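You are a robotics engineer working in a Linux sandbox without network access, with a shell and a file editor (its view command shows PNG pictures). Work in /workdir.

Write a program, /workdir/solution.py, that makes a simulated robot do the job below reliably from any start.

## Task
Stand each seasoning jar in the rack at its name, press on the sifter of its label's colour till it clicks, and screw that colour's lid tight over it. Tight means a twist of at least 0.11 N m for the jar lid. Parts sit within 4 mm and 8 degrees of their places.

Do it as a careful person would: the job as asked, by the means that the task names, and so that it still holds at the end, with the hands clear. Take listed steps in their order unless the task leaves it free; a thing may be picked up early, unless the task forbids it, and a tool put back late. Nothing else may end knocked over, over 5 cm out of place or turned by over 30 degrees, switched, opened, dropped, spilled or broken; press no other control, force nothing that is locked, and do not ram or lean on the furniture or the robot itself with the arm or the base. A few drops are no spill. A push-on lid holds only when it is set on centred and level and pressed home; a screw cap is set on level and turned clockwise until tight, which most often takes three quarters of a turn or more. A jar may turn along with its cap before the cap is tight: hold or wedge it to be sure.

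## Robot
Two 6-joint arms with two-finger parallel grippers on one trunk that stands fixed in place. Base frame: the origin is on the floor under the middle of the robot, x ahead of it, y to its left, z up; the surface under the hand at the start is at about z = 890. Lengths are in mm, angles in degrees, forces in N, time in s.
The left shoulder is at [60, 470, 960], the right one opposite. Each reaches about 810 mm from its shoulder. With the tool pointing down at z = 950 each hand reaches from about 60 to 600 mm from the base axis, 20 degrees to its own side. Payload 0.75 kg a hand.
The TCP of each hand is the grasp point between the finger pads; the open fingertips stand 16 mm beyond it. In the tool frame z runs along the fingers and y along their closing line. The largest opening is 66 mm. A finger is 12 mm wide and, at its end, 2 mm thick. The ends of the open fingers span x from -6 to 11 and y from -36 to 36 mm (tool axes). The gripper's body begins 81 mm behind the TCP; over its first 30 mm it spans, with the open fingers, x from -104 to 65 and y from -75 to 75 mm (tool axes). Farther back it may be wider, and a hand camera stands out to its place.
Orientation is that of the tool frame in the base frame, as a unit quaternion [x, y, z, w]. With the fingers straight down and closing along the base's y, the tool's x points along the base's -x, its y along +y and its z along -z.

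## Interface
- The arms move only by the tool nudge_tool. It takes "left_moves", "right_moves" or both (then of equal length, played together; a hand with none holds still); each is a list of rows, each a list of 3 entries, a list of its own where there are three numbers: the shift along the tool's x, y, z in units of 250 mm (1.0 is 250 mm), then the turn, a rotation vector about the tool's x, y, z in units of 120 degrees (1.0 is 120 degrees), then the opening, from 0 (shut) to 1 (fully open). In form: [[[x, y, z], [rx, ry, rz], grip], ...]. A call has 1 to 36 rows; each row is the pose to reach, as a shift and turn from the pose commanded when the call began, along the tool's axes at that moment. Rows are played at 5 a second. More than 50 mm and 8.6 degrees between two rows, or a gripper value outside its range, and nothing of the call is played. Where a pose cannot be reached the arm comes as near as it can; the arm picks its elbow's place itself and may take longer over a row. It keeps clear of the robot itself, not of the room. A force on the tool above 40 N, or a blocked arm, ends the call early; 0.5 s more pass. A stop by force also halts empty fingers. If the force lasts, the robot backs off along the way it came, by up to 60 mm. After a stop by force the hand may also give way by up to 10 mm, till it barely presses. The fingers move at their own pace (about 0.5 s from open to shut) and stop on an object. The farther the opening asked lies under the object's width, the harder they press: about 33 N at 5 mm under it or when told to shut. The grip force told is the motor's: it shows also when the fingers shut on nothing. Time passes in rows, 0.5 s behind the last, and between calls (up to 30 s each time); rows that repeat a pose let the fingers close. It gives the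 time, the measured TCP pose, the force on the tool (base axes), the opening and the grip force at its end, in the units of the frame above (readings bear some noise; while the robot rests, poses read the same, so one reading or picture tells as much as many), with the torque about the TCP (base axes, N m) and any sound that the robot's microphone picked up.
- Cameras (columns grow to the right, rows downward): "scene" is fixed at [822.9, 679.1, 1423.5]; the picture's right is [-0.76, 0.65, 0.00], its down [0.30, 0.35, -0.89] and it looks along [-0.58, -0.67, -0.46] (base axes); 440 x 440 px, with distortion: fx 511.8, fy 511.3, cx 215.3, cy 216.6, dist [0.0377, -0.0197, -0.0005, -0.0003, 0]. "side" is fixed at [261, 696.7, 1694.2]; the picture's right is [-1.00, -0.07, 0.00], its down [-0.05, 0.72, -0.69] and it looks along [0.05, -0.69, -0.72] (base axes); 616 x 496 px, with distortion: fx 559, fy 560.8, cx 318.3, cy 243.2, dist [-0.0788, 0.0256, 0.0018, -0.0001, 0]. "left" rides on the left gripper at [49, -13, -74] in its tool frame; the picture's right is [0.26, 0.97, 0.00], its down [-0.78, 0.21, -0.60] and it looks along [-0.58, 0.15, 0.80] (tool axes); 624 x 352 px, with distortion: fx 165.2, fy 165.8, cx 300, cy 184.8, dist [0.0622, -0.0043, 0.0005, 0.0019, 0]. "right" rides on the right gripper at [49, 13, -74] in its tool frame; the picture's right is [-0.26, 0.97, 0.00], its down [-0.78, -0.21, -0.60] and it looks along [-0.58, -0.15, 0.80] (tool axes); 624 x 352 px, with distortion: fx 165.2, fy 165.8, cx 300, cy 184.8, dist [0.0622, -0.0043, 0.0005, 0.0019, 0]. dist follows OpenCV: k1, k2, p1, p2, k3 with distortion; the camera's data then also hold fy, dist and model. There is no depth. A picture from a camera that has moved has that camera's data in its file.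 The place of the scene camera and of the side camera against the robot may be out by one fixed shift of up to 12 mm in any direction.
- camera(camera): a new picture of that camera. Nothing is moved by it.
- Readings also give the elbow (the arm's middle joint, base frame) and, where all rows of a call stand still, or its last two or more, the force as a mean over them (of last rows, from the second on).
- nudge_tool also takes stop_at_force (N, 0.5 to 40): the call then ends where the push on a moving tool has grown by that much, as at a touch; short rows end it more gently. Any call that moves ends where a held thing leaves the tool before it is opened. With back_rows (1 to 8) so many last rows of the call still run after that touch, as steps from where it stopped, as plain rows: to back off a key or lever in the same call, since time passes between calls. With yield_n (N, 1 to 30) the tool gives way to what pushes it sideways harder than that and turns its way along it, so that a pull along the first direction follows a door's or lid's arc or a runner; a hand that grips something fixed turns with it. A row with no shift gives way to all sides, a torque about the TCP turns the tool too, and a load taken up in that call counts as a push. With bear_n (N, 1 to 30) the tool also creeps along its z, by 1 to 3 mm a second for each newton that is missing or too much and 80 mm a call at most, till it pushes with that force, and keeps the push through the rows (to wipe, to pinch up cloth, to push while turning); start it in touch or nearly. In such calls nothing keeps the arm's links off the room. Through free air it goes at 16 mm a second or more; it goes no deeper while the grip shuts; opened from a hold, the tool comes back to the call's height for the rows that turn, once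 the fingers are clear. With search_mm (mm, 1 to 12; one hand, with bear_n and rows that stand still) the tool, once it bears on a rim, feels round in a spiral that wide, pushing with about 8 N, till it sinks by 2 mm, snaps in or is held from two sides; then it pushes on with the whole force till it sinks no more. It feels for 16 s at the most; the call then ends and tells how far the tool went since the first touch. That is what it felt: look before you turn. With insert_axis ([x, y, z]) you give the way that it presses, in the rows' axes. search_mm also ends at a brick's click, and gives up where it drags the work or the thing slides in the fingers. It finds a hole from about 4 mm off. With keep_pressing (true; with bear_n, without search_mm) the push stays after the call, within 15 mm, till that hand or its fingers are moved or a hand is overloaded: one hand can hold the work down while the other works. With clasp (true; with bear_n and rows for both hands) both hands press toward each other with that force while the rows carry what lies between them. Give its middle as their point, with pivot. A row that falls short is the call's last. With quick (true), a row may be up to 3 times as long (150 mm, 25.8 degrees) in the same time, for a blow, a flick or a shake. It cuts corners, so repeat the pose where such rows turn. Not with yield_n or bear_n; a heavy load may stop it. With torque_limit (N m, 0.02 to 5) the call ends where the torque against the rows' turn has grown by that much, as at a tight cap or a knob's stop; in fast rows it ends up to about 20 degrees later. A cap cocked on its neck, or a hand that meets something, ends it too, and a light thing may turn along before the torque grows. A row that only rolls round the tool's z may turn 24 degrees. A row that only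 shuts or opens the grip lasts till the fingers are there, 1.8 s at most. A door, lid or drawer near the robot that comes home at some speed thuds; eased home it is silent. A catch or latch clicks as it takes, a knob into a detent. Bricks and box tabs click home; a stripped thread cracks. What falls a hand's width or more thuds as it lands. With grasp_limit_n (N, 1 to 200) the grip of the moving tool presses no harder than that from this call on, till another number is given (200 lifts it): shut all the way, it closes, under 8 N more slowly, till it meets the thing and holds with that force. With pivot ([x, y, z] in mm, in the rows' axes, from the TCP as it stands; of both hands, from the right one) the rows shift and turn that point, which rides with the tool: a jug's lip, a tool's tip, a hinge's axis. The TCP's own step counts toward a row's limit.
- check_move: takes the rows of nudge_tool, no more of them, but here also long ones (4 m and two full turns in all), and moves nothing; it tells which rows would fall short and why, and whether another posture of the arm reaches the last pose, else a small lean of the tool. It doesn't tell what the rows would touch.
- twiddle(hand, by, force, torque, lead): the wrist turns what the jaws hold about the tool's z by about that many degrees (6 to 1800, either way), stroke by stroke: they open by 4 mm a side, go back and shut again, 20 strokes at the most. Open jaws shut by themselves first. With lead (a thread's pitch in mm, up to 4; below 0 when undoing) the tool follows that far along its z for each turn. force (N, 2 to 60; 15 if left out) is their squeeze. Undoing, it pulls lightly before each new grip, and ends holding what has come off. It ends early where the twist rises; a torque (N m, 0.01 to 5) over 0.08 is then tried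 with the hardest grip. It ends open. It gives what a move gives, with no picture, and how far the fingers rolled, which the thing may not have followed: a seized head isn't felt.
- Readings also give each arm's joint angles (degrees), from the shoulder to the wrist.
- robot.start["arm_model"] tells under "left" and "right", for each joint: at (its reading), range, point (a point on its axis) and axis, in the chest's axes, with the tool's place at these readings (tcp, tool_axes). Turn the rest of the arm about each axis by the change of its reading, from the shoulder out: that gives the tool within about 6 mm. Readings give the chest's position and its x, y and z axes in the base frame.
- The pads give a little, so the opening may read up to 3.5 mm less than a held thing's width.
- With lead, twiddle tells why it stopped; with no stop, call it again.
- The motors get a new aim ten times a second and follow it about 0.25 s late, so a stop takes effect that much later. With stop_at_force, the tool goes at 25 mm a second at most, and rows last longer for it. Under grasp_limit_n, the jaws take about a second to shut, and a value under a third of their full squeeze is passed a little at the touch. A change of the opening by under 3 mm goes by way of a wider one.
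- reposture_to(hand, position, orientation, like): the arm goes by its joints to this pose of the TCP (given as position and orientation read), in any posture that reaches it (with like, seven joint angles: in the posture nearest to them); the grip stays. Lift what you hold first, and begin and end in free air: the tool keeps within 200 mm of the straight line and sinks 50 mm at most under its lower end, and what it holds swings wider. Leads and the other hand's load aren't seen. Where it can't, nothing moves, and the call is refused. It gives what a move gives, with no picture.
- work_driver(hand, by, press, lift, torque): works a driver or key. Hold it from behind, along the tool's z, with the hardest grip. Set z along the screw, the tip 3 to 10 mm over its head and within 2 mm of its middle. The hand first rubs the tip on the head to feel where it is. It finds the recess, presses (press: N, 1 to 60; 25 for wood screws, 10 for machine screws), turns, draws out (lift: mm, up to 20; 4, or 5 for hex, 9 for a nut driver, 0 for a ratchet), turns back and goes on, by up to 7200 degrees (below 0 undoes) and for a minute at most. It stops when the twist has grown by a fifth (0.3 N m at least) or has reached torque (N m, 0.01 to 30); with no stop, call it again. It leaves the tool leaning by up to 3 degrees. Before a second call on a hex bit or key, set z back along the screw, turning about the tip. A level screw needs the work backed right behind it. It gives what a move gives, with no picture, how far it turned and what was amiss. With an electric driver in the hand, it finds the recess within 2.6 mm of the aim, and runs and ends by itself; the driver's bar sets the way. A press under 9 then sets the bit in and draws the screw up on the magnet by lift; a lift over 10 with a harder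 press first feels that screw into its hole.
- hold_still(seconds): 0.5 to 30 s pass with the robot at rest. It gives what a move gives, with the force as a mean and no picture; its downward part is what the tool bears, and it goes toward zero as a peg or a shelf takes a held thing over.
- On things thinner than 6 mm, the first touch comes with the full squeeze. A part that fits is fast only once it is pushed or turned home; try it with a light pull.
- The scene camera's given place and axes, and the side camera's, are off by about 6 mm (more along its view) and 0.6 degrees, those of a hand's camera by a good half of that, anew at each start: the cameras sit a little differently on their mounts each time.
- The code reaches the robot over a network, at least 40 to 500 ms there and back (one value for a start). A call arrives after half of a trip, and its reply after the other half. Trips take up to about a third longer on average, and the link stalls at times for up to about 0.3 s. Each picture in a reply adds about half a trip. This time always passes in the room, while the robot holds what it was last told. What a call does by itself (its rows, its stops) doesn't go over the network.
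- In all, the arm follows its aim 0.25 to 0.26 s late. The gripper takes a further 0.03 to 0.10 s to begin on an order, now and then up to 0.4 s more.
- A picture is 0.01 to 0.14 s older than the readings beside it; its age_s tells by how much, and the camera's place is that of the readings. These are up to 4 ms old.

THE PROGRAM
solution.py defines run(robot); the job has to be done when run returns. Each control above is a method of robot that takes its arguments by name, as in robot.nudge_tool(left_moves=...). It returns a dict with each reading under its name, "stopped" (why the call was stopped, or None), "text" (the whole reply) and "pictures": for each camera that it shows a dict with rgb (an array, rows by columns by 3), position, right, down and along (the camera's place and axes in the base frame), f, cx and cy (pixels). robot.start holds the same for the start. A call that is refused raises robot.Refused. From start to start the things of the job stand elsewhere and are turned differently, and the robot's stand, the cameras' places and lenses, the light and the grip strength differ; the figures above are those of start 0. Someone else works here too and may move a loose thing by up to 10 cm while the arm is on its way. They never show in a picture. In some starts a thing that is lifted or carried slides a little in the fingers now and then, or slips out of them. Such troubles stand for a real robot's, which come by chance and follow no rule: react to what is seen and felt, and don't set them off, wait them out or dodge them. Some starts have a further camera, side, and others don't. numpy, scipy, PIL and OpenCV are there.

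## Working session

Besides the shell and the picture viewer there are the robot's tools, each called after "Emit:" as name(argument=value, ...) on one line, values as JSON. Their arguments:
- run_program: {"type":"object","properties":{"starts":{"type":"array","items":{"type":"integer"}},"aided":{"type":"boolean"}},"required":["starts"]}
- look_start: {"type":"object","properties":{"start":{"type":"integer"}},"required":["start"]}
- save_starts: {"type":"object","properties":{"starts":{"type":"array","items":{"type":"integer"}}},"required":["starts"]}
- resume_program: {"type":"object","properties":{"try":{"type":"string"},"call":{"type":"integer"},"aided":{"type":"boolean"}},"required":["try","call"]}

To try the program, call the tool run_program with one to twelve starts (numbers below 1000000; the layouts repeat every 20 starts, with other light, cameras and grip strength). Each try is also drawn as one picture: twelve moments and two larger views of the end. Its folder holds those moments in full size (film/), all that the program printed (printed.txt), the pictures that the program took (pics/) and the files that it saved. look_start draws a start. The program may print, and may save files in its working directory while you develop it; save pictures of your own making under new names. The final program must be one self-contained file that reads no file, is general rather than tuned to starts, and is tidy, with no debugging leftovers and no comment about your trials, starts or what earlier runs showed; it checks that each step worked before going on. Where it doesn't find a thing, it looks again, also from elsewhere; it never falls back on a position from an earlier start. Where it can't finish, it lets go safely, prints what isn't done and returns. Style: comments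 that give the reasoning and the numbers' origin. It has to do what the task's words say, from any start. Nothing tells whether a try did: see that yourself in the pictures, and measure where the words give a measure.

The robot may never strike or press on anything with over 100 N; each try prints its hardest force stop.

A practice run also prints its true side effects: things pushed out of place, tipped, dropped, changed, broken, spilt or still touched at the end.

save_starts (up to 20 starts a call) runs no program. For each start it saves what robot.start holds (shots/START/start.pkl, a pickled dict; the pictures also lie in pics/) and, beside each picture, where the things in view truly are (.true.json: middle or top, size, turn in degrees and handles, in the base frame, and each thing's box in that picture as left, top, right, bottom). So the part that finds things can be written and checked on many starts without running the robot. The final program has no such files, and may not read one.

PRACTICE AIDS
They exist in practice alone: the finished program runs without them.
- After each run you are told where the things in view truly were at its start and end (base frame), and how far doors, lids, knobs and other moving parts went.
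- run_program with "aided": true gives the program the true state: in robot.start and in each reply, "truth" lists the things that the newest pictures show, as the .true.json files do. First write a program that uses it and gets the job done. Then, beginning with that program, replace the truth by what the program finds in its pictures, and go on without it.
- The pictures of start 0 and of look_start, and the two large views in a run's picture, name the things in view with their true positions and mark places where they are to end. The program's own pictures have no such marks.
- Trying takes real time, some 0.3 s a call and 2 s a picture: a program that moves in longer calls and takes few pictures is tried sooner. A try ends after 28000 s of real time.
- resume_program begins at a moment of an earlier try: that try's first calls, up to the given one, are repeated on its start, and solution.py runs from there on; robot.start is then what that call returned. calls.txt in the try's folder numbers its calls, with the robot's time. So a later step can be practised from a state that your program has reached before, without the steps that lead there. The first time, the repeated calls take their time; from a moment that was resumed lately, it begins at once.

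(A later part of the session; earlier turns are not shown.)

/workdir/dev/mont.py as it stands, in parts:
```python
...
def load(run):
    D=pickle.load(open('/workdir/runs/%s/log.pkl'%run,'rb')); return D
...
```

Emit:
run_program(starts=[127,128,131,136,137,138,139,140,141,142,143,144], aided=true)

```text
start 127: the program ran to its end; ended at 1038 s after 592 calls; force stops 0; side effects: none; picture: runs/017_start127/film.png
truly, at the start (base frame, mm): seasoning rack middle [439.0, -27.0, 904.0], turned -98.0 degrees; chilli jar middle [406.0, 221.0, 929.0], turned -94.0 degrees; sesame jar middle [354.0, 324.0, 929.0], turned -8.0 degrees; seaweed jar middle [420.0, 312.0, 929.0], turned -92.0 degrees; sea salt jar middle [327.0, 147.0, 929.0], turned -82.0 degrees; jar sifter middle [326.0, -45.0, 896.0], turned -10.0 degrees; jar lid middle [328.0, -341.0, 904.0], turned -11.0 degrees; jar sifter middle [334.0, 209.0, 896.0], turned -177.0 degrees; jar lid middle [429.0, -241.0, 904.0], turned -61.0 degrees; jar sifter middle [323.0, -140.0, 896.0], turned -9.0 degrees; jar lid middle [327.0, -221.0, 904.0], turned -84.0 degrees; jar sifter middle [321.0, 32.0, 896.0], turned -103.0 degrees; jar lid middle [414.0, -356.0, 904.0], turned 172.0 degrees; kitchen scale tare button middle [554.0, -45.0, 909.0], slid to -0.0 (shut 0.0, open 2.0); cereal bowl middle [590.0, -180.0, 921.0], turned -90.0 degrees; teaspoon middle [520.0, 250.0, 897.0], turned -90.0 degrees
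truly, at the end (base frame, mm): seasoning rack middle [439.0, -27.0, 904.0], turned -98.0 degrees; chilli jar middle [462.0, 79.0, 939.0], turned -99.0 degrees; sesame jar middle [452.0, 8.0, 939.0], turned -8.0 degrees; seaweed jar middle [442.0, -65.0, 939.0], turned -98.0 degrees; sea salt jar middle [432.0, -135.0, 939.0], turned -96.0 degrees; jar sifter middle [462.0, 79.0, 976.0], turned 5.0 degrees; jar lid middle [462.0, 79.0, 972.0], turned -41.0 degrees; jar sifter middle [452.0, 8.0, 976.0], turned -180.0 degrees; jar lid middle [452.0, 8.0, 972.0], turned -40.0 degrees; jar sifter middle [441.0, -65.0, 976.0], turned -17.0 degrees; jar lid middle [441.0, -65.0, 972.0], turned -83.0 degrees; jar sifter middle [432.0, -135.0, 976.0], turned -119.0 degrees; jar lid middle [432.0, -135.0, 972.0], turned -165.0 degrees; mug middle [580.0, -380.0, 937.0], turned 110.0 degrees; teaspoon middle [520.0, 250.0, 897.0], turned -90.0 degrees; kettle switch middle [613.0, 212.0, 928.0], turned to 0.0 degrees (shut 0.0, open 14.0)
truly, parts that move: kitchen scale tare button slides from 0 (shut) to 2 (open) mm: -0 at the start, -0 to -0 on the way, -0 at the end; kettle switch turns from 0 (shut) to 14 (open) degrees: 0 at the start, 0 to 0 on the way, 0 at the end; kettle lid turns from 0 (shut) to 82 (open) degrees: -0 at the start, -0 to -0 on the way, -0 at the end
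cpu 33
wall {'nudge_tool': array([ 439.  , 1406.49, 3022.  ]), 'camera': array([153.  , 269.02,   0.  ])}

start 128: the program ran to its end; ended at 2153 s after 1231 calls; force stops 0; side effects: none; picture: runs/017_start128/film.png
truly, at the start (base frame, mm): seasoning rack middle [513.0, 37.0, 904.0], turned 90.0 degrees; chilli jar middle [544.0, 249.0, 929.0], turned 67.0 degrees; sesame jar middle [438.0, 391.0, 929.0], turned -108.0 degrees; seaweed jar middle [542.0, 354.0, 929.0], turned -18.0 degrees; sea salt jar middle [461.0, 227.0, 929.0], turned 87.0 degrees; jar sifter middle [411.0, 24.0, 896.0], turned -90.0 degrees; jar lid middle [411.0, -364.0, 904.0], turned -57.0 degrees; jar sifter middle [393.0, 173.0, 896.0], turned 113.0 degrees; jar lid middle [467.0, -179.0, 904.0], turned -58.0 degrees; jar sifter middle [411.0, -87.0, 896.0], turned -46.0 degrees; jar lid middle [386.0, -161.0, 904.0], turned 115.0 degrees; jar sifter middle [417.0, 82.0, 896.0], turned 122.0 degrees; jar lid middle [567.0, -235.0, 904.0], turned 132.0 degrees
truly, at the end (base frame, mm): seasoning rack middle [512.0, 37.0, 904.0], turned 90.0 degrees; chilli jar middle [570.0, 304.0, 912.0], turned -116.0 degrees; sesame jar middle [504.0, 2.0, 939.0], turned 180.0 degrees; seaweed jar middle [504.0, 74.0, 939.0], turned -90.0 degrees; sea salt jar middle [504.0, 145.0, 939.0], turned 88.0 degrees; jar sifter middle [411.0, 24.0, 896.0], turned -90.0 degrees; jar lid middle [411.0, -364.0, 904.0], turned -57.0 degrees; jar sifter middle [504.0, 2.0, 976.0], turned 108.0 degrees; jar lid middle [504.0, 2.0, 972.0], turned -47.0 degrees; jar sifter middle [504.0, 74.0, 976.0], turned -29.0 degrees; jar lid middle [504.0, 74.0, 972.0], turned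 131.0 degrees; jar sifter middle [504.0, 145.0, 976.0], turned 133.0 degrees; jar lid middle [504.0, 145.0, 972.0], turned -170.0 degrees; teaspoon middle [620.0, 300.0, 897.0], turned -90.0 degrees; mug middle [680.0, -330.0, 937.0], turned 110.0 degrees
truly, parts that move: kitchen scale tare button slides from 0 (shut) to 2 (open) mm: -0 at the start, -0 to -0 on the way, -0 at the end; kettle switch turns from 0 (shut) to 14 (open) degrees: 0 at the start, 0 to 0 on the way, 0 at the end; kettle lid turns from 0 (shut) to 82 (open) degrees: -0 at the start, -0 to -0 on the way, -0 at the end; cutlery drawer slides from 0 (shut) to 420 (open) mm: 0 at the start, 0 to 0 on the way, 0 at the end
51 rack jar red - the red jar left the fingers
91 rack jar red - it was not found
131 rack jar red - it was not found
171 rack jar red - it was not found
211 rack jar red - it was not found
251 rack jar red - it was not found
291 rack jar red - it was not found
Not done: the red jar is not in the rack; any later step on it is left out.
841 screw lid blue - the blue lid does not come tight
931 screw lid blue - the blue lid does not come tight
1029 screw lid blue - the blue lid does not come tight
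1122 screw lid blue - the blue lid does not come tight
1214 screw lid blue - the blue lid does not come tight
cpu 122
wall {'nudge_tool': array([ 917.  , 2649.44, 5988.  ]), 'camera': array([314.  , 528.51,   0.  ])}

start 131: the program ran to its end; ended at 1187 s after 715 calls; force stops 0; side effects: none; picture: runs/017_start131/film.png
truly, at the start (base frame, mm): seasoning rack middle [546.0, 92.0, 904.0], turned -90.0 degrees; chilli jar middle [507.0, 297.0, 929.0], turned -15.0 degrees; sesame jar middle [394.0, 447.0, 929.0], turned -11.0 degrees; seaweed jar middle [564.0, 424.0, 929.0], turned 98.0 degrees; sea salt jar middle [422.0, 365.0, 929.0], turned -104.0 degrees; jar sifter middle [456.0, 93.0, 896.0], turned -121.0 degrees; jar lid middle [552.0, -295.0, 904.0], turned -98.0 degrees; jar sifter middle [414.0, 265.0, 896.0], turned -21.0 degrees; jar lid middle [557.0, -105.0, 904.0], turned -80.0 degrees; jar sifter middle [430.0, -5.0, 896.0], turned 92.0 degrees; jar lid middle [466.0, -136.0, 904.0], turned -82.0 degrees; jar sifter middle [437.0, 192.0, 896.0], turned -79.0 degrees; jar lid middle [545.0, -205.0, 904.0], turned 176.0 degrees
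truly, at the end (base frame, mm): seasoning rack middle [546.0, 91.0, 904.0], turned -90.0 degrees; chilli jar middle [553.0, 200.0, 939.0], turned 0.0 degrees; sesame jar middle [554.0, 128.0, 939.0], turned -1.0 degrees; seaweed jar middle [553.0, 56.0, 939.0], turned 90.0 degrees; sea salt jar middle [553.0, -18.0, 939.0], turned 180.0 degrees; jar sifter middle [553.0, 200.0, 976.0], turned -107.0 degrees; jar lid middle [553.0, 200.0, 972.0], turned -54.0 degrees; jar sifter middle [554.0, 128.0, 976.0], turned -26.0 degrees; jar lid middle [554.0, 128.0, 972.0], turned -50.0 degrees; jar sifter middle [553.0, 56.0, 976.0], turned 102.0 degrees; jar lid middle [553.0, 56.0, 972.0], turned -63.0 degrees; jar sifter middle [553.0, -18.0, 976.0], turned -87.0 degrees; jar lid middle [553.0, -18.0, 972.0], turned -168.0 degrees; teaspoon middle [620.0, 350.0, 897.0], turned -90.0 degrees; mug middle [680.0, -280.0, 937.0], turned 110.0 degrees; kettle switch middle [714.0, 312.0, 928.0], turned to 0.0 degrees (shut 0.0, open 14.0)
truly, parts that move: kitchen scale tare button slides from 0 (shut) to 2 (open) mm: -0 at the start, -0 to -0 on the way, -0 at the end; kettle switch turns from 0 (shut) to 14 (open) degrees: 0 at the start, 0 to 0 on the way, 0 at the end; kettle lid turns from 0 (shut) to 82 (open) degrees: -0 at the start, -0 to -0 on the way, -0 at the end
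cpu 44
wall {'nudge_tool': array([ 542.  , 1640.17, 3349.  ]), 'camera': array([173.  , 294.31,   0.  ])}

start 136: the program ran to its end; ended at 1005 s after 615 calls; force stops 0; side effects: none; picture: runs/017_start136/film.png
truly, at the start (base frame, mm): seasoning rack middle [413.0, 10.0, 904.0], turned -90.0 degrees; chilli jar middle [452.0, 200.0, 929.0], turned -87.0 degrees; sesame jar middle [372.0, 305.0, 929.0], turned 86.0 degrees; seaweed jar middle [450.0, 330.0, 929.0], turned 91.0 degrees; sea salt jar middle [324.0, 230.0, 929.0], turned 136.0 degrees; jar sifter middle [309.0, -71.0, 896.0], turned -90.0 degrees; jar lid middle [372.0, -307.0, 904.0], turned -166.0 degrees; jar sifter middle [285.0, 156.0, 896.0], turned -23.0 degrees; jar lid middle [471.0, -231.0, 904.0], turned -33.0 degrees; jar sifter middle [277.0, -139.0, 896.0], turned -121.0 degrees; jar lid middle [349.0, -217.0, 904.0], turned -24.0 degrees; jar sifter middle [297.0, 41.0, 896.0], turned 170.0 degrees; jar lid middle [465.0, -317.0, 904.0], turned -173.0 degrees; cereal bowl middle [590.0, -180.0, 921.0], turned -90.0 degrees; kitchen scale tare button middle [554.0, -45.0, 909.0], slid to -0.0 (shut 0.0, open 2.0); teaspoon middle [520.0, 250.0, 897.0], turned -90.0 degrees
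truly, at the end (base frame, mm): seasoning rack middle [413.0, 10.0, 904.0], turned -90.0 degrees; chilli jar middle [421.0, 118.0, 939.0], turned -90.0 degrees; sesame jar middle [421.0, 47.0, 939.0], turned 90.0 degrees; seaweed jar middle [421.0, -26.0, 939.0], turned 88.0 degrees; sea salt jar middle [421.0, -98.0, 939.0], turned 88.0 degrees; jar sifter middle [421.0, 118.0, 976.0], turned -70.0 degrees; jar lid middle [421.0, 118.0, 972.0], turned -174.0 degrees; jar sifter middle [421.0, 47.0, 976.0], turned -18.0 degrees; jar lid middle [421.0, 47.0, 972.0], turned -7.0 degrees; jar sifter middle [421.0, -26.0, 976.0], turned -128.0 degrees; jar lid middle [421.0, -26.0, 972.0], turned -15.0 degrees; jar sifter middle [421.0, -98.0, 976.0], turned 146.0 degrees; jar lid middle [421.0, -98.0, 972.0], turned -153.0 degrees; mug middle [580.0, -380.0, 937.0], turned 110.0 degrees; teaspoon middle [520.0, 250.0, 897.0], turned -90.0 degrees; cereal bowl middle [590.0, -180.0, 921.0], turned -90.0 degrees
truly, parts that move: kitchen scale tare button slides from 0 (shut) to 2 (open) mm: -0 at the start, -0 to -0 on the way, -0 at the end; kettle switch turns from 0 (shut) to 14 (open) degrees: 0 at the start, 0 to 0 on the way, 0 at the end; kettle lid turns from 0 (shut) to 82 (open) degrees: -0 at the start, -0 to -0 on the way, -0 at the end; cutlery drawer slides from 0 (shut) to 420 (open) mm: 0 at the start, 0 to 0 on the way, 0 at the end
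cpu 35
wall {'nudge_tool': array([ 461.  , 1478.59, 3007.  ]), 'camera': array([154.  , 260.95,   0.  ])}

start 137: the program ran to its end; ended at 1099 s after 632 calls; force stops 0; side effects: none; picture: runs/017_start137/film.png
truly, at the start (base frame, mm): seasoning rack middle [446.0, -22.0, 904.0], turned 90.0 degrees; chilli jar middle [435.0, 193.0, 929.0], turned 142.0 degrees; sesame jar middle [300.0, 257.0, 929.0], turned 48.0 degrees; seaweed jar middle [424.0, 312.0, 929.0], turned -84.0 degrees; sea salt jar middle [274.0, 184.0, 929.0], turned -84.0 degrees; jar sifter middle [358.0, 53.0, 896.0], turned -171.0 degrees; jar lid middle [373.0, -376.0, 904.0], turned -40.0 degrees; jar sifter middle [335.0, 137.0, 896.0], turned 105.0 degrees; jar lid middle [415.0, -230.0, 904.0], turned 89.0 degrees; jar sifter middle [306.0, -15.0, 896.0], turned 50.0 degrees; jar lid middle [318.0, -242.0, 904.0], turned -98.0 degrees; jar sifter middle [303.0, 58.0, 896.0], turned -176.0 degrees; jar lid middle [469.0, -367.0, 904.0], turned -66.0 degrees; kitchen scale tare button middle [554.0, -45.0, 909.0], slid to -0.0 (shut 0.0, open 2.0); cereal bowl middle [590.0, -180.0, 921.0], turned -90.0 degrees; teaspoon middle [520.0, 250.0, 897.0], turned -90.0 degrees
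truly, at the end (base frame, mm): seasoning rack middle [446.0, -22.0, 904.0], turned 90.0 degrees; chilli jar middle [437.0, -130.0, 939.0], turned 90.0 degrees; sesame jar middle [437.0, -58.0, 939.0], turned 0.0 degrees; seaweed jar middle [437.0, 15.0, 939.0], turned -90.0 degrees; sea salt jar middle [438.0, 86.0, 939.0], turned -92.0 degrees; jar sifter middle [437.0, -130.0, 976.0], turned -161.0 degrees; jar lid middle [437.0, -130.0, 972.0], turned -13.0 degrees; jar sifter middle [437.0, -58.0, 976.0], turned 85.0 degrees; jar lid middle [437.0, -58.0, 972.0], turned 99.0 degrees; jar sifter middle [437.0, 15.0, 976.0], turned 67.0 degrees; jar lid middle [437.0, 15.0, 972.0], turned -99.0 degrees; jar sifter middle [438.0, 86.0, 976.0], turned -166.0 degrees; jar lid middle [438.0, 86.0, 972.0], turned -27.0 degrees; mug middle [580.0, -380.0, 937.0], turned 110.0 degrees; teaspoon middle [520.0, 250.0, 897.0], turned -90.0 degrees; kettle switch middle [613.0, 213.0, 928.0], turned to 0.0 degrees (shut 0.0, open 14.0)
truly, parts that move: kitchen scale tare button slides from 0 (shut) to 2 (open) mm: -0 at the start, -0 to -0 on the way, -0 at the end; kettle switch turns from 0 (shut) to 14 (open) degrees: 0 at the start, 0 to 0 on the way, 0 at the end; kettle lid turns from 0 (shut) to 82 (open) degrees: -0 at the start, -0 to -0 on the way, -0 at the end
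333 screw lid green - the green lid has been moved
cpu 41
wall {'nudge_tool': array([ 471.  , 1562.52, 3121.  ]), 'camera': array([161.  , 286.25,   0.  ])}

start 138: the program ran to its end; ended at 1123 s after 590 calls; force stops 0; side effects: none; picture: runs/017_start138/film.png
truly, at the start (base frame, mm): seasoning rack middle [484.0, -49.0, 904.0], turned -85.0 degrees; chilli jar middle [451.0, 155.0, 929.0], turned -82.0 degrees; sesame jar middle [487.0, 240.0, 929.0], turned -76.0 degrees; seaweed jar middle [573.0, 264.0, 929.0], turned 83.0 degrees; sea salt jar middle [380.0, 106.0, 929.0], turned -76.0 degrees; jar sifter middle [365.0, -117.0, 896.0], turned 46.0 degrees; jar lid middle [354.0, -382.0, 904.0], turned -132.0 degrees; jar sifter middle [379.0, 20.0, 896.0], turned -23.0 degrees; jar lid middle [453.0, -306.0, 904.0], turned -135.0 degrees; jar sifter middle [386.0, -192.0, 896.0], turned -58.0 degrees; jar lid middle [322.0, -291.0, 904.0], turned -138.0 degrees; jar sifter middle [365.0, -51.0, 896.0], turned 17.0 degrees; jar lid middle [445.0, -402.0, 904.0], turned 53.0 degrees; kitchen scale tare button middle [604.0, -145.0, 909.0], slid to -0.0 (shut 0.0, open 2.0); teaspoon middle [570.0, 150.0, 897.0], turned -90.0 degrees; cereal bowl middle [640.0, -280.0, 921.0], turned -90.0 degrees
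truly, at the end (base frame, mm): seasoning rack middle [484.0, -49.0, 904.0], turned -85.0 degrees; chilli jar middle [481.0, 60.0, 939.0], turned -85.0 degrees; sesame jar middle [488.0, -12.0, 939.0], turned -87.0 degrees; seaweed jar middle [494.0, -83.0, 939.0], turned 95.0 degrees; sea salt jar middle [502.0, -156.0, 939.0], turned -84.0 degrees; jar sifter middle [481.0, 60.0, 976.0], turned 65.0 degrees; jar lid middle [481.0, 60.0, 972.0], turned -48.0 degrees; jar sifter middle [488.0, -12.0, 976.0], turned -36.0 degrees; jar lid middle [488.0, -12.0, 972.0], turned -113.0 degrees; jar sifter middle [494.0, -83.0, 976.0], turned -62.0 degrees; jar lid middle [494.0, -83.0, 972.0], turned -132.0 degrees; jar sifter middle [502.0, -156.0, 976.0], turned 0.0 degrees; jar lid middle [502.0, -156.0, 972.0], turned 77.0 degrees; mug middle [630.0, -480.0, 937.0], turned 110.0 degrees; cereal bowl middle [640.0, -280.0, 921.0], turned -90.0 degrees; kitchen scale tare button middle [604.0, -145.0, 909.0], slid to -0.0 (shut 0.0, open 2.0)
truly, parts that move: kitchen scale tare button slides from 0 (shut) to 2 (open) mm: -0 at the start, -0 to -0 on the way, -0 at the end; kettle switch turns from 0 (shut) to 14 (open) degrees: 0 at the start, 0 to 0 on the way, 0 at the end; kettle lid turns from 0 (shut) to 82 (open) degrees: -0 at the start, -0 to -0 on the way, -0 at the end; cutlery drawer slides from 0 (shut) to 420 (open) mm: 0 at the start, 0 to 0 on the way, 0 at the end
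cpu 34
wall {'nudge_tool': array([ 437.  , 1543.68, 3049.  ]), 'camera': array([153.  , 267.71,   0.  ])}

start 139: the program ran to its end; ended at 1279 s after 754 calls; force stops 0; side effects: none; picture: runs/017_start139/film.png
truly, at the start (base frame, mm): seasoning rack middle [485.0, -17.0, 904.0], turned -88.0 degrees; chilli jar middle [505.0, 181.0, 929.0], turned -19.0 degrees; sesame jar middle [394.0, 318.0, 929.0], turned -112.0 degrees; seaweed jar middle [482.0, 294.0, 929.0], turned 133.0 degrees; sea salt jar middle [325.0, 242.0, 929.0], turned -95.0 degrees; jar sifter middle [365.0, 21.0, 896.0], turned -171.0 degrees; jar lid middle [352.0, -335.0, 904.0], turned -68.0 degrees; jar sifter middle [429.0, 202.0, 896.0], turned -107.0 degrees; jar lid middle [507.0, -232.0, 904.0], turned 38.0 degrees; jar sifter middle [378.0, -116.0, 896.0], turned 103.0 degrees; jar lid middle [370.0, -260.0, 904.0], turned 19.0 degrees; jar sifter middle [362.0, 136.0, 896.0], turned -41.0 degrees; jar lid middle [483.0, -382.0, 904.0], turned -112.0 degrees; kitchen scale tare button middle [604.0, -45.0, 909.0], slid to -0.0 (shut 0.0, open 2.0); teaspoon middle [570.0, 250.0, 897.0], turned -90.0 degrees; cereal bowl middle [640.0, -180.0, 921.0], turned -90.0 degrees
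truly, at the end (base frame, mm): seasoning rack middle [485.0, -17.0, 904.0], turned -88.0 degrees; chilli jar middle [490.0, 92.0, 939.0], turned 3.0 degrees; sesame jar middle [491.0, 20.0, 939.0], turned 180.0 degrees; seaweed jar middle [493.0, -54.0, 939.0], turned 91.0 degrees; sea salt jar middle [495.0, -125.0, 939.0], turned -178.0 degrees; jar sifter middle [490.0, 92.0, 976.0], turned -157.0 degrees; jar lid middle [490.0, 92.0, 972.0], turned -19.0 degrees; jar sifter middle [491.0, 20.0, 976.0], turned -121.0 degrees; jar lid middle [491.0, 20.0, 972.0], turned 52.0 degrees; jar sifter middle [493.0, -54.0, 976.0], turned 94.0 degrees; jar lid middle [493.0, -54.0, 972.0], turned 26.0 degrees; jar sifter middle [495.0, -125.0, 976.0], turned -63.0 degrees; jar lid middle [495.0, -125.0, 972.0], turned -78.0 degrees; teaspoon middle [570.0, 250.0, 897.0], turned -90.0 degrees; mug middle [630.0, -380.0, 937.0], turned 110.0 degrees; kettle switch middle [663.0, 212.0, 928.0], turned to 0.0 degrees (shut 0.0, open 14.0)
truly, parts that move: kitchen scale tare button slides from 0 (shut) to 2 (open) mm: -0 at the start, -0 to -0 on the way, -0 at the end; kettle switch turns from 0 (shut) to 14 (open) degrees: 0 at the start, 0 to 0 on the way, 0 at the end; kettle lid turns from 0 (shut) to 82 (open) degrees: -0 at the start, -0 to -0 on the way, -0 at the end; cutlery drawer slides from 0 (shut) to 420 (open) mm: 0 at the start, 0 to 0 on the way, 0 at the end
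38 rack jar blue - the blue jar has been moved
cpu 51
wall {'nudge_tool': array([ 575.  , 1848.46, 3414.  ]), 'camera': array([179.  , 313.62,   0.  ])}

start 140: the program ran to its end; ended at 1287 s after 713 calls; force stops 0; side effects: none; picture: runs/017_start140/film.png
truly, at the start (base frame, mm): seasoning rack middle [447.0, -4.0, 904.0], turned -89.0 degrees; chilli jar middle [443.0, 215.0, 929.0], turned 124.0 degrees; sesame jar middle [342.0, 308.0, 929.0], turned 76.0 degrees; seaweed jar middle [440.0, 344.0, 929.0], turned 161.0 degrees; sea salt jar middle [308.0, 219.0, 929.0], turned 67.0 degrees; jar sifter middle [344.0, -75.0, 896.0], turned -99.0 degrees; jar lid middle [351.0, -388.0, 904.0], turned 124.0 degrees; jar sifter middle [350.0, 134.0, 896.0], turned 35.0 degrees; jar lid middle [466.0, -209.0, 904.0], turned -31.0 degrees; jar sifter middle [327.0, -150.0, 896.0], turned 1.0 degrees; jar lid middle [342.0, -243.0, 904.0], turned 75.0 degrees; jar sifter middle [339.0, 0.0, 896.0], turned 7.0 degrees; jar lid middle [428.0, -314.0, 904.0], turned 103.0 degrees; cereal bowl middle [590.0, -180.0, 921.0], turned -90.0 degrees; mug middle [580.0, -380.0, 937.0], turned 110.0 degrees; kitchen scale tare button middle [554.0, -45.0, 909.0], slid to -0.0 (shut 0.0, open 2.0)
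truly, at the end (base frame, mm): seasoning rack middle [447.0, -4.0, 904.0], turned -89.0 degrees; chilli jar middle [453.0, 104.0, 939.0], turned 91.0 degrees; sesame jar middle [454.0, 33.0, 939.0], turned 91.0 degrees; seaweed jar middle [455.0, -40.0, 939.0], turned 91.0 degrees; sea salt jar middle [455.0, -113.0, 939.0], turned 1.0 degrees; jar sifter middle [453.0, 104.0, 976.0], turned -83.0 degrees; jar lid middle [453.0, 104.0, 972.0], turned -173.0 degrees; jar sifter middle [454.0, 33.0, 976.0], turned 42.0 degrees; jar lid middle [454.0, 33.0, 972.0], turned -15.0 degrees; jar sifter middle [455.0, -40.0, 976.0], turned -5.0 degrees; jar lid middle [455.0, -40.0, 972.0], turned 79.0 degrees; jar sifter middle [455.0, -113.0, 976.0], turned -14.0 degrees; jar lid middle [455.0, -113.0, 972.0], turned 120.0 degrees; dishwasher power key middle [288.0, -498.0, 838.0], slid to -0.0 (shut 0.0, open 2.0); mug middle [580.0, -380.0, 937.0], turned 110.0 degrees; teaspoon middle [520.0, 250.0, 897.0], turned -90.0 degrees
truly, parts that move: kitchen scale tare button slides from 0 (shut) to 2 (open) mm: -0 at the start, -0 to -0 on the way, -0 at the end; dishwasher power key slides from 0 (shut) to 2 (open) mm: -0 at the start, -0 to -0 on the way, -0 at the end; kettle switch turns from 0 (shut) to 14 (open) degrees: 0 at the start, 0 to 0 on the way, 0 at the end; kettle lid turns from 0 (shut) to 82 (open) degrees: -0 at the start, -0 to -0 on the way, -0 at the end; cutlery drawer slides from 0 (shut) to 420 (open) mm: 0 at the start, 0 to 0 on the way, 0 at the end
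145 rack jar green - the green jar does not fit the seasoning rack
160 rack jar green - the green jar has been moved
cpu 46
wall {'nudge_tool': array([ 533.  , 1692.93, 3396.  ]), 'camera': array([180.  , 324.44,   0.  ])}

start 141: the program ran to its end; ended at 1109 s after 703 calls; force stops 0; side effects: none; picture: runs/017_start141/film.png
truly, at the start (base frame, mm): seasoning rack middle [500.0, 16.0, 904.0], turned -93.0 degrees; chilli jar middle [426.0, 238.0, 929.0], turned -58.0 degrees; sesame jar middle [428.0, 328.0, 929.0], turned 49.0 degrees; seaweed jar middle [508.0, 306.0, 929.0], turned -27.0 degrees; sea salt jar middle [349.0, 187.0, 929.0], turned 156.0 degrees; jar sifter middle [370.0, -15.0, 896.0], turned 119.0 degrees; jar lid middle [518.0, -352.0, 904.0], turned -10.0 degrees; jar sifter middle [336.0, 114.0, 896.0], turned -90.0 degrees; jar lid middle [448.0, -232.0, 904.0], turned -119.0 degrees; jar sifter middle [335.0, -166.0, 896.0], turned 110.0 degrees; jar lid middle [407.0, -147.0, 904.0], turned -84.0 degrees; jar sifter middle [395.0, 71.0, 896.0], turned -136.0 degrees; jar lid middle [529.0, -188.0, 904.0], turned 154.0 degrees; kitchen scale tare button middle [604.0, -45.0, 909.0], slid to -0.0 (shut 0.0, open 2.0); teaspoon middle [570.0, 250.0, 897.0], turned -90.0 degrees; cereal bowl middle [640.0, -180.0, 921.0], turned -90.0 degrees
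truly, at the end (base frame, mm): seasoning rack middle [500.0, 15.0, 904.0], turned -93.0 degrees; chilli jar middle [513.0, 124.0, 939.0], turned -93.0 degrees; sesame jar middle [509.0, 52.0, 939.0], turned -3.0 degrees; seaweed jar middle [505.0, -21.0, 939.0], turned -93.0 degrees; sea salt jar middle [502.0, -92.0, 939.0], turned 88.0 degrees; jar sifter middle [513.0, 124.0, 976.0], turned 134.0 degrees; jar lid middle [513.0, 124.0, 972.0], turned 54.0 degrees; jar sifter middle [509.0, 52.0, 976.0], turned -83.0 degrees; jar lid middle [509.0, 52.0, 972.0], turned -92.0 degrees; jar sifter middle [505.0, -21.0, 976.0], turned 108.0 degrees; jar lid middle [505.0, -21.0, 972.0], turned -80.0 degrees; jar sifter middle [502.0, -92.0, 976.0], turned -153.0 degrees; jar lid middle [502.0, -92.0, 972.0], turned 167.0 degrees; teaspoon middle [570.0, 250.0, 897.0], turned -90.0 degrees; mug middle [630.0, -380.0, 937.0], turned 110.0 degrees; kettle switch middle [663.0, 212.0, 928.0], turned to 0.0 degrees (shut 0.0, open 14.0)
truly, parts that move: kitchen scale tare button slides from 0 (shut) to 2 (open) mm: -0 at the start, -0 to -0 on the way, -0 at the end; kettle switch turns from 0 (shut) to 14 (open) degrees: 0 at the start, 0 to 0 on the way, 0 at the end; kettle lid turns from 0 (shut) to 82 (open) degrees: -0 at the start, -0 to -0 on the way, -0 at the end; cutlery drawer slides from 0 (shut) to 420 (open) mm: 0 at the start, 0 to 0 on the way, 0 at the end
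cpu 40
wall {'nudge_tool': array([ 534.  , 1563.33, 3285.  ]), 'camera': array([169.  , 262.26,   0.  ])}

start 142: the program ran to its end; ended at 1070 s after 676 calls; force stops 0; side effects: none; picture: runs/017_start142/film.png
truly, at the start (base frame, mm): seasoning rack middle [425.0, 107.0, 904.0], turned -94.0 degrees; chilli jar middle [442.0, 314.0, 929.0], turned 29.0 degrees; sesame jar middle [327.0, 404.0, 929.0], turned -127.0 degrees; seaweed jar middle [513.0, 417.0, 929.0], turned -164.0 degrees; sea salt jar middle [323.0, 333.0, 929.0], turned -92.0 degrees; jar sifter middle [338.0, 68.0, 896.0], turned 88.0 degrees; jar lid middle [342.0, -216.0, 904.0], turned 57.0 degrees; jar sifter middle [321.0, 137.0, 896.0], turned -128.0 degrees; jar lid middle [474.0, -111.0, 904.0], turned -72.0 degrees; jar sifter middle [293.0, -70.0, 896.0], turned -68.0 degrees; jar lid middle [375.0, -101.0, 904.0], turned 88.0 degrees; jar sifter middle [324.0, 5.0, 896.0], turned -167.0 degrees; jar lid middle [367.0, -328.0, 904.0], turned -157.0 degrees; kitchen scale tare button middle [554.0, 5.0, 909.0], slid to -0.0 (shut 0.0, open 2.0); cereal bowl middle [590.0, -130.0, 921.0], turned -90.0 degrees; teaspoon middle [520.0, 300.0, 897.0], turned -90.0 degrees
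truly, at the end (base frame, mm): seasoning rack middle [425.0, 107.0, 904.0], turned -94.0 degrees; chilli jar middle [440.0, 215.0, 939.0], turned -5.0 degrees; sesame jar middle [435.0, 142.0, 939.0], turned 177.0 degrees; seaweed jar middle [430.0, 71.0, 939.0], turned 177.0 degrees; sea salt jar middle [425.0, -2.0, 939.0], turned -93.0 degrees; jar sifter middle [440.0, 215.0, 976.0], turned 102.0 degrees; jar lid middle [440.0, 215.0, 972.0], turned 106.0 degrees; jar sifter middle [435.0, 142.0, 976.0], turned -116.0 degrees; jar lid middle [435.0, 142.0, 972.0], turned -26.0 degrees; jar sifter middle [430.0, 71.0, 976.0], turned -46.0 degrees; jar lid middle [430.0, 71.0, 972.0], turned 78.0 degrees; jar sifter middle [425.0, -2.0, 976.0], turned -175.0 degrees; jar lid middle [425.0, -2.0, 972.0], turned -131.0 degrees; teaspoon middle [520.0, 300.0, 897.0], turned -90.0 degrees; mug middle [580.0, -330.0, 937.0], turned 110.0 degrees; kettle switch middle [613.0, 263.0, 928.0], turned to 0.0 degrees (shut 0.0, open 14.0)
truly, parts that move: kitchen scale tare button slides from 0 (shut) to 2 (open) mm: -0 at the start, -0 to -0 on the way, -0 at the end; kettle switch turns from 0 (shut) to 14 (open) degrees: 0 at the start, 0 to 0 on the way, 0 at the end; kettle lid turns from 0 (shut) to 82 (open) degrees: -0 at the start, -0 to -0 on the way, -0 at the end
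cpu 45
wall {'nudge_tool': array([ 499.  , 1419.05, 3364.  ]), 'camera': array([177.  , 288.32,   0.  ])}

start 143: the program ran to its end; ended at 1015 s after 619 calls; force stops 0; side effects: none; picture: runs/017_start143/film.png
truly, at the start (base frame, mm): seasoning rack middle [457.0, -38.0, 904.0], turned -90.0 degrees; chilli jar middle [446.0, 195.0, 929.0], turned -54.0 degrees; sesame jar middle [382.0, 300.0, 929.0], turned 111.0 degrees; seaweed jar middle [463.0, 311.0, 929.0], turned 119.0 degrees; sea salt jar middle [348.0, 174.0, 929.0], turned -117.0 degrees; jar sifter middle [370.0, -80.0, 896.0], turned -92.0 degrees; jar lid middle [477.0, -452.0, 904.0], turned -146.0 degrees; jar sifter middle [364.0, 80.0, 896.0], turned -115.0 degrees; jar lid middle [501.0, -237.0, 904.0], turned 34.0 degrees; jar sifter middle [353.0, -146.0, 896.0], turned -79.0 degrees; jar lid middle [407.0, -235.0, 904.0], turned 110.0 degrees; jar sifter middle [352.0, -9.0, 896.0], turned 171.0 degrees; jar lid middle [412.0, -339.0, 904.0], turned 147.0 degrees; cereal bowl middle [640.0, -230.0, 921.0], turned -90.0 degrees; mug middle [630.0, -430.0, 937.0], turned 110.0 degrees; kitchen scale tare button middle [604.0, -95.0, 909.0], slid to -0.0 (shut 0.0, open 2.0)
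truly, at the end (base frame, mm): seasoning rack middle [457.0, -39.0, 904.0], turned -90.0 degrees; chilli jar middle [464.0, 70.0, 939.0], turned -91.0 degrees; sesame jar middle [464.0, -3.0, 939.0], turned 90.0 degrees; seaweed jar middle [464.0, -75.0, 939.0], turned 90.0 degrees; sea salt jar middle [466.0, -147.0, 939.0], turned -179.0 degrees; jar sifter middle [464.0, 70.0, 976.0], turned -80.0 degrees; jar lid middle [464.0, 70.0, 972.0], turned -97.0 degrees; jar sifter middle [464.0, -3.0, 976.0], turned -128.0 degrees; jar lid middle [464.0, -3.0, 972.0], turned 50.0 degrees; jar sifter middle [464.0, -75.0, 976.0], turned -84.0 degrees; jar lid middle [464.0, -75.0, 972.0], turned 118.0 degrees; jar sifter middle [466.0, -147.0, 976.0], turned 158.0 degrees; jar lid middle [466.0, -147.0, 972.0], turned 167.0 degrees; mug middle [630.0, -430.0, 937.0], turned 110.0 degrees; teaspoon middle [570.0, 200.0, 897.0], turned -90.0 degrees; cereal bowl middle [640.0, -230.0, 921.0], turned -90.0 degrees
truly, parts that move: kitchen scale tare button slides from 0 (shut) to 2 (open) mm: -0 at the start, -0 to -0 on the way, -0 at the end; kettle switch turns from 0 (shut) to 14 (open) degrees: 0 at the start, 0 to 0 on the way, 0 at the end; kettle lid turns from 0 (shut) to 82 (open) degrees: -0 at the start, -0 to -0 on the way, -0 at the end; cutlery drawer slides from 0 (shut) to 420 (open) mm: 0 at the start, 0 to 0 on the way, 0 at the end
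55 rack jar blue - the blue jar has been moved
cpu 40
wall {'nudge_tool': array([ 461.  , 1484.06, 3074.  ]), 'camera': array([158.  , 266.08,   0.  ])}

start 144: the program ran to its end; ended at 1304 s after 675 calls; force stops 0; side effects: none; picture: runs/017_start144/film.png
truly, at the start (base frame, mm): seasoning rack middle [451.0, 14.0, 904.0], turned -93.0 degrees; chilli jar middle [414.0, 224.0, 929.0], turned -78.0 degrees; sesame jar middle [359.0, 308.0, 929.0], turned -173.0 degrees; seaweed jar middle [450.0, 313.0, 929.0], turned -34.0 degrees; sea salt jar middle [356.0, 110.0, 929.0], turned -25.0 degrees; jar sifter middle [324.0, -70.0, 896.0], turned -150.0 degrees; jar lid middle [329.0, -334.0, 904.0], turned -110.0 degrees; jar sifter middle [306.0, 211.0, 896.0], turned -169.0 degrees; jar lid middle [411.0, -232.0, 904.0], turned -72.0 degrees; jar sifter middle [338.0, -187.0, 896.0], turned -149.0 degrees; jar lid middle [338.0, -256.0, 904.0], turned 169.0 degrees; jar sifter middle [350.0, 38.0, 896.0], turned 18.0 degrees; jar lid middle [433.0, -360.0, 904.0], turned 61.0 degrees; kitchen scale tare button middle [554.0, -45.0, 909.0], slid to -0.0 (shut 0.0, open 2.0); teaspoon middle [520.0, 250.0, 897.0], turned -90.0 degrees; cereal bowl middle [590.0, -180.0, 921.0], turned -90.0 degrees
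truly, at the end (base frame, mm): seasoning rack middle [451.0, 14.0, 904.0], turned -93.0 degrees; chilli jar middle [465.0, 121.0, 939.0], turned -92.0 degrees; sesame jar middle [461.0, 50.0, 939.0], turned 179.0 degrees; seaweed jar middle [457.0, -23.0, 939.0], turned -93.0 degrees; sea salt jar middle [453.0, -95.0, 939.0], turned -3.0 degrees; jar sifter middle [465.0, 121.0, 976.0], turned -125.0 degrees; jar lid middle [465.0, 121.0, 972.0], turned -57.0 degrees; jar sifter middle [461.0, 50.0, 976.0], turned -169.0 degrees; jar lid middle [461.0, 50.0, 972.0], turned -47.0 degrees; jar sifter middle [457.0, -23.0, 976.0], turned -172.0 degrees; jar lid middle [457.0, -23.0, 972.0], turned 176.0 degrees; jar sifter middle [453.0, -95.0, 976.0], turned 0.0 degrees; jar lid middle [453.0, -95.0, 972.0], turned 86.0 degrees; teaspoon middle [520.0, 250.0, 897.0], turned -90.0 degrees; mug middle [580.0, -380.0, 937.0], turned 110.0 degrees; kettle switch middle [613.0, 212.0, 928.0], turned to 0.0 degrees (shut 0.0, open 14.0)
truly, parts that move: kitchen scale tare button slides from 0 (shut) to 2 (open) mm: -0 at the start, -0 to -0 on the way, -0 at the end; kettle switch turns from 0 (shut) to 14 (open) degrees: 0 at the start, 0 to 0 on the way, 0 at the end; kettle lid turns from 0 (shut) to 82 (open) degrees: -0 at the start, -0 to -0 on the way, -0 at the end
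cpu 39
wall {'nudge_tool': array([ 505.  , 1717.81, 3189.  ]), 'camera': array([170.  , 333.59,   0.  ])}
```

```bash
cd /workdir && sed -n '17,36p' runs/017_start128/trace.txt | cut -c1-200; python3 - <<'E'
import pickle,numpy as np
D=pickle.load(open('/workdir/runs/017_start128/log.pkl','rb'))
for i in range(42,56):
    n,k,r=D['log'][i]
    t=[x for x in r.get('truth',[]) if x['name']=='chilli jar']
    print(i,n,len(k.get('left_moves',[])),r.get('time'),r.get('left_position'),r.get('left_finger_gap'),r.get('stopped'),r.get('heard'),t and (t[0]['centre'],t[0].get('tilt'),t[0].get('yaw')))
E
grep -n 'screw_lid blue' runs/017_start128/trace.txt | head -3; awk '$1>=745 && $1<=845' runs/017_start128/trace.txt | grep 'stroke\|\*\|placed\|dip\|TROU' | cut -c1-210
```

```text
34 ===== rack_jar red time 66.5
34 -- look_at  
37 look l sR9/10 gJ8/10 rJ6/10
37 plan left lean 25 turn 180 spot (387.7 -32.3 890.0 y121.2 t0.0)
37 -- pick left red jar 
39 look l sR9/8 gJ9/10 rJ7/10
39    at (540.7 257.2 890.0 y-21.7 t0.0) e-t [-3.3  8.2  0. ] z929.0 y67.0 t0 pinch [-26.4   1.1 114.4]
40 settle 0.1 stretch 502
42 look l sR9/4 gJ8/10 rJ7/10
42    at (540.3 257.1 890.0 y-21.4 t0.0) e-t [-3.7  8.1  0. ] z929.0 y67.0 t0 pinch [-0.9  0.  68.3]
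47 settle 0.9 stretch 483
48 shut 35.8 32.8
50 look l sR9/4 gJ8/10 rJ7/10 | (538.6 258.2 907.1 y-21.1 t0.8) e-t [-3.9  8.   0.1] z946.0 y68.0 t1
50 -- set_down left 
51 * None stopped in row 8 (left hand): the held thing left the tool; the commanded pose is now the measured one gap 0.0
51 !!TROUBLE rack_jar the red jar left the fingers
51 -- lose red jar
52 ===== rack_jar red time 97.1
52 -- look_at  
54 look l sR9/8 rS7/4 bS6/4 gJ8/10 rJ0/8
42 nudge_tool 2 84.2 [541.3, 253.4, 968.4] 56.1 None None ([544.0, 249.0, 929.0], 0, 67.0)
43 nudge_tool 3 85.7 [540.9, 253.0, 970.0] 56.1 None None ([544.0, 249.0, 929.0], 0, 67.0)
44 nudge_tool 2 87.0 [542.7, 251.9, 971.4] 56.1 None None ([544.0, 249.0, 929.0], 0, 67.0)
45 nudge_tool 2 88.2 [541.7, 252.3, 970.8] 56.1 None None ([544.0, 249.0, 929.0], 0, 67.0)
46 nudge_tool 2 89.5 [543.1, 252.5, 971.6] 56.1 None None ([544.0, 249.0, 929.0], 0, 67.0)
47 nudge_tool 2 90.9 [543.1, 253.6, 971.6] 35.8 None None ([544.0, 250.0, 929.0], 0, 68.0)
48 nudge_tool 3 92.4 [542.8, 253.2, 987.6] 35.8 None None ([543.0, 250.0, 945.0], 1, 68.0)
49 camera 0 None None None None None ([543.0, 250.0, 946.0], 1, 68.0)
50 nudge_tool 23 95.5 [528.6, 227.7, 1050.2] 0.0 stopped in row 8 (left hand): the held thing left the tool; the commanded pose is now the measured one None ([570.0, 304.0, 912.0], 90, -104.0)
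51 nudge_tool 2 97.1 [529.1, 228.0, 1050.5] 65.9 None None ([570.0, 304.0, 912.0], 90, -104.0)
52 nudge_tool 4 98.8 [470.9, 259.3, 1072.0] 65.9 None None ([570.0, 304.0, 912.0], 90, -104.0)
53 camera 0 None None None None None ([570.0, 304.0, 912.0], 90, -104.0)
54 nudge_tool 14 103.5 [464.4, 212.2, 1065.6] 65.9 None None ([570.0, 304.0, 912.0], 90, -104.0)
55 camera 0 None None None None None ([570.0, 304.0, 912.0], 90, -104.0)
507:708 ===== screw_lid blue time 1312.0
624:842 ===== screw_lid blue time 1593.8
700:932 ===== screw_lid blue time 1721.9
747 dip 5.7 (502.7 153.5 984.7 y65.5 t2.4) e-t [1.3 6.9 0.2] z998.0 y-167.0 t2 F [-10.1, 7.0, -4.1]
756 dip 2.9 (504.9 152.9 984.6 y65.0 t2.2) e-t [1.4 7.1 0.1] z998.0 y-168.0 t1 F [-1.1, 1.1, 2.4]
757 dip 20.5 (505.2 152.3 965.0 y64.5 t0.8) e-t [2.1 7.2 0.5] z978.0 y-168.0 t1 F [-7.7, 6.3, -0.1]
763    placed [ 0.1  0.3 64.5] (504.9 153.1 964.5 y91.3 t0.5) e-t [1.9 7.2 0. ] z978.0 y-168.0 t0
763 strokes left lean 5 stroke 130
770 stroke 130 M [-0.04, -0.22, 0.16] F [-12.6, 8.6, -6.4] wind [ 0.2  0.7  0.2 -0.3 -0.1  0.6] z 65.2 e-t [ 1.1  8.3 -2.2] z981.0 y64.0 t0 rack e-t [2.9 7.5 0. ] z904.0 y90.0 t0
778 stroke 129 M [0.01, -0.15, 0.15] F [-12.9, 7.9, -1.9] wind [ 0.2  1.  -0.4 -0.5  0.5  0.8] z 64.7 e-t [1.  7.9 2.2] z976.0 y-65.0 t0 rack e-t [2.9 7.5 0. ] z904.0 y90.0 t0
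784 stroke 129 M [-0.12, -0.19, 0.15] F [-12.9, 7.1, 0.5] wind [ 0.1  1.  -0.4 -0.3  0.4  0.9] z 63.9 e-t [1.9 7.7 2.5] z975.0 y166.0 t1 rack e-t [2.9 7.5 0. ] z904.0 y90.0 t0
790 stroke 129 M [-0.06, -0.09, 0.18] F [-10.1, 6.0, -1.8] wind [ 0.3  0.9 -0.3 -0.4  0.4  0.9] z 63.0 e-t [2.  8.5 2.6] z974.0 y37.0 t1 rack e-t [2.9 7.5 0. ] z904.0 y90.0 t0
796 stroke 129 M [-0.04, -0.03, 0.12] F [-12.9, 7.7, -0.7] wind [ 0.2  0.9 -0.3 -0.2  0.5  0.9] z 62.0 e-t [1.9 8.4 2.6] z973.0 y-91.0 t2 rack e-t [2.9 7.5 0. ] z904.0 y90.0 t0
802 * None stopped in row 17 (left hand): the torque grew by the amount asked; the commanded pose is now the measured one gap 44.8
802 stroke 81 M [0.02, 0.07, -0.15] F [5.5, -3.5, 3.0] wind [ 0.2  0.7 -0.5 -0.2  0.2  0.3] z 61.0 e-t [0.9 7.3 2.6] z972.0 y-171.0 t0 rack e-t [2.9 7.5 0. ] z904.0 y90.0 t0
809 * None stopped in row 3 (left hand): the torque grew by the amount asked; the commanded pose is now the measured one gap 44.7
809 stroke 4 M [-0.08, -0.1, -0.1] F [-12.9, 10.1, -5.1] wind [ 0.2  0.6 -0.4 -0.2  0.2  0.3] z 60.3 e-t [1.7 6.4 0.9] z973.0 y-168.0 t0 rack e-t [2.9 7.5 0. ] z904.0 y90.0 t0
815 * None stopped in row 3 (left hand): the torque grew by the amount asked; the commanded pose is now the measured one gap 44.7
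815 stroke 9 M [-0.17, -0.25, -0.06] F [-11.3, 10.2, -5.9] wind [ 0.2  0.6 -0.4 -0.2  0.2  0.3] z 60.5 e-t [0.4 7.7 2.1] z972.0 y-171.0 t0 rack e-t [2.9 7.5 0. ] z904.0 y90.0 t0
823 * None stopped in row 3 (left hand): the torque grew by the amount asked; the commanded pose is now the measured one gap 44.4
823 stroke 3 M [-0.08, -0.07, -0.12] F [-12.8, 9.8, 0.0] wind [ 0.2  0.6  0.4 -0.2 -0.2  0.3] z 60.5 e-t [1.5 7.5 1.1] z973.0 y-168.0 t0 rack e-t [2.9 7.5 0. ] z904.0 y90.0 t0
830 * None stopped in row 3 (left hand): the torque grew by the amount asked; the commanded pose is now the measured one gap 44.8
830 stroke 9 M [-0.11, -0.11, -0.1] F [-11.8, 8.3, -4.6] wind [ 0.2  0.6 -0.4 -0.2  0.2  0.3] z 60.7 e-t [0.7 7.5 2.3] z972.0 y-170.0 t0 rack e-t [2.9 7.5 0. ] z904.0 y90.0 t0
837 * None stopped in row 3 (left hand): the torque grew by the amount asked; the commanded pose is now the measured one gap 44.6
837 stroke 4 M [-0.05, -0.07, -0.11] F [-11.4, 8.1, -3.4] wind [ 0.2  0.6 -0.4 -0.2  0.2  0.3] z 60.5 e-t [0.4 6.4 2. ] z972.0 y-168.0 t0 rack e-t [2.9 7.5 0. ] z904.0 y90.0 t0
841 !!TROUBLE screw_lid the blue lid does not come tight
842 strokes left lean 5 stroke 130
```

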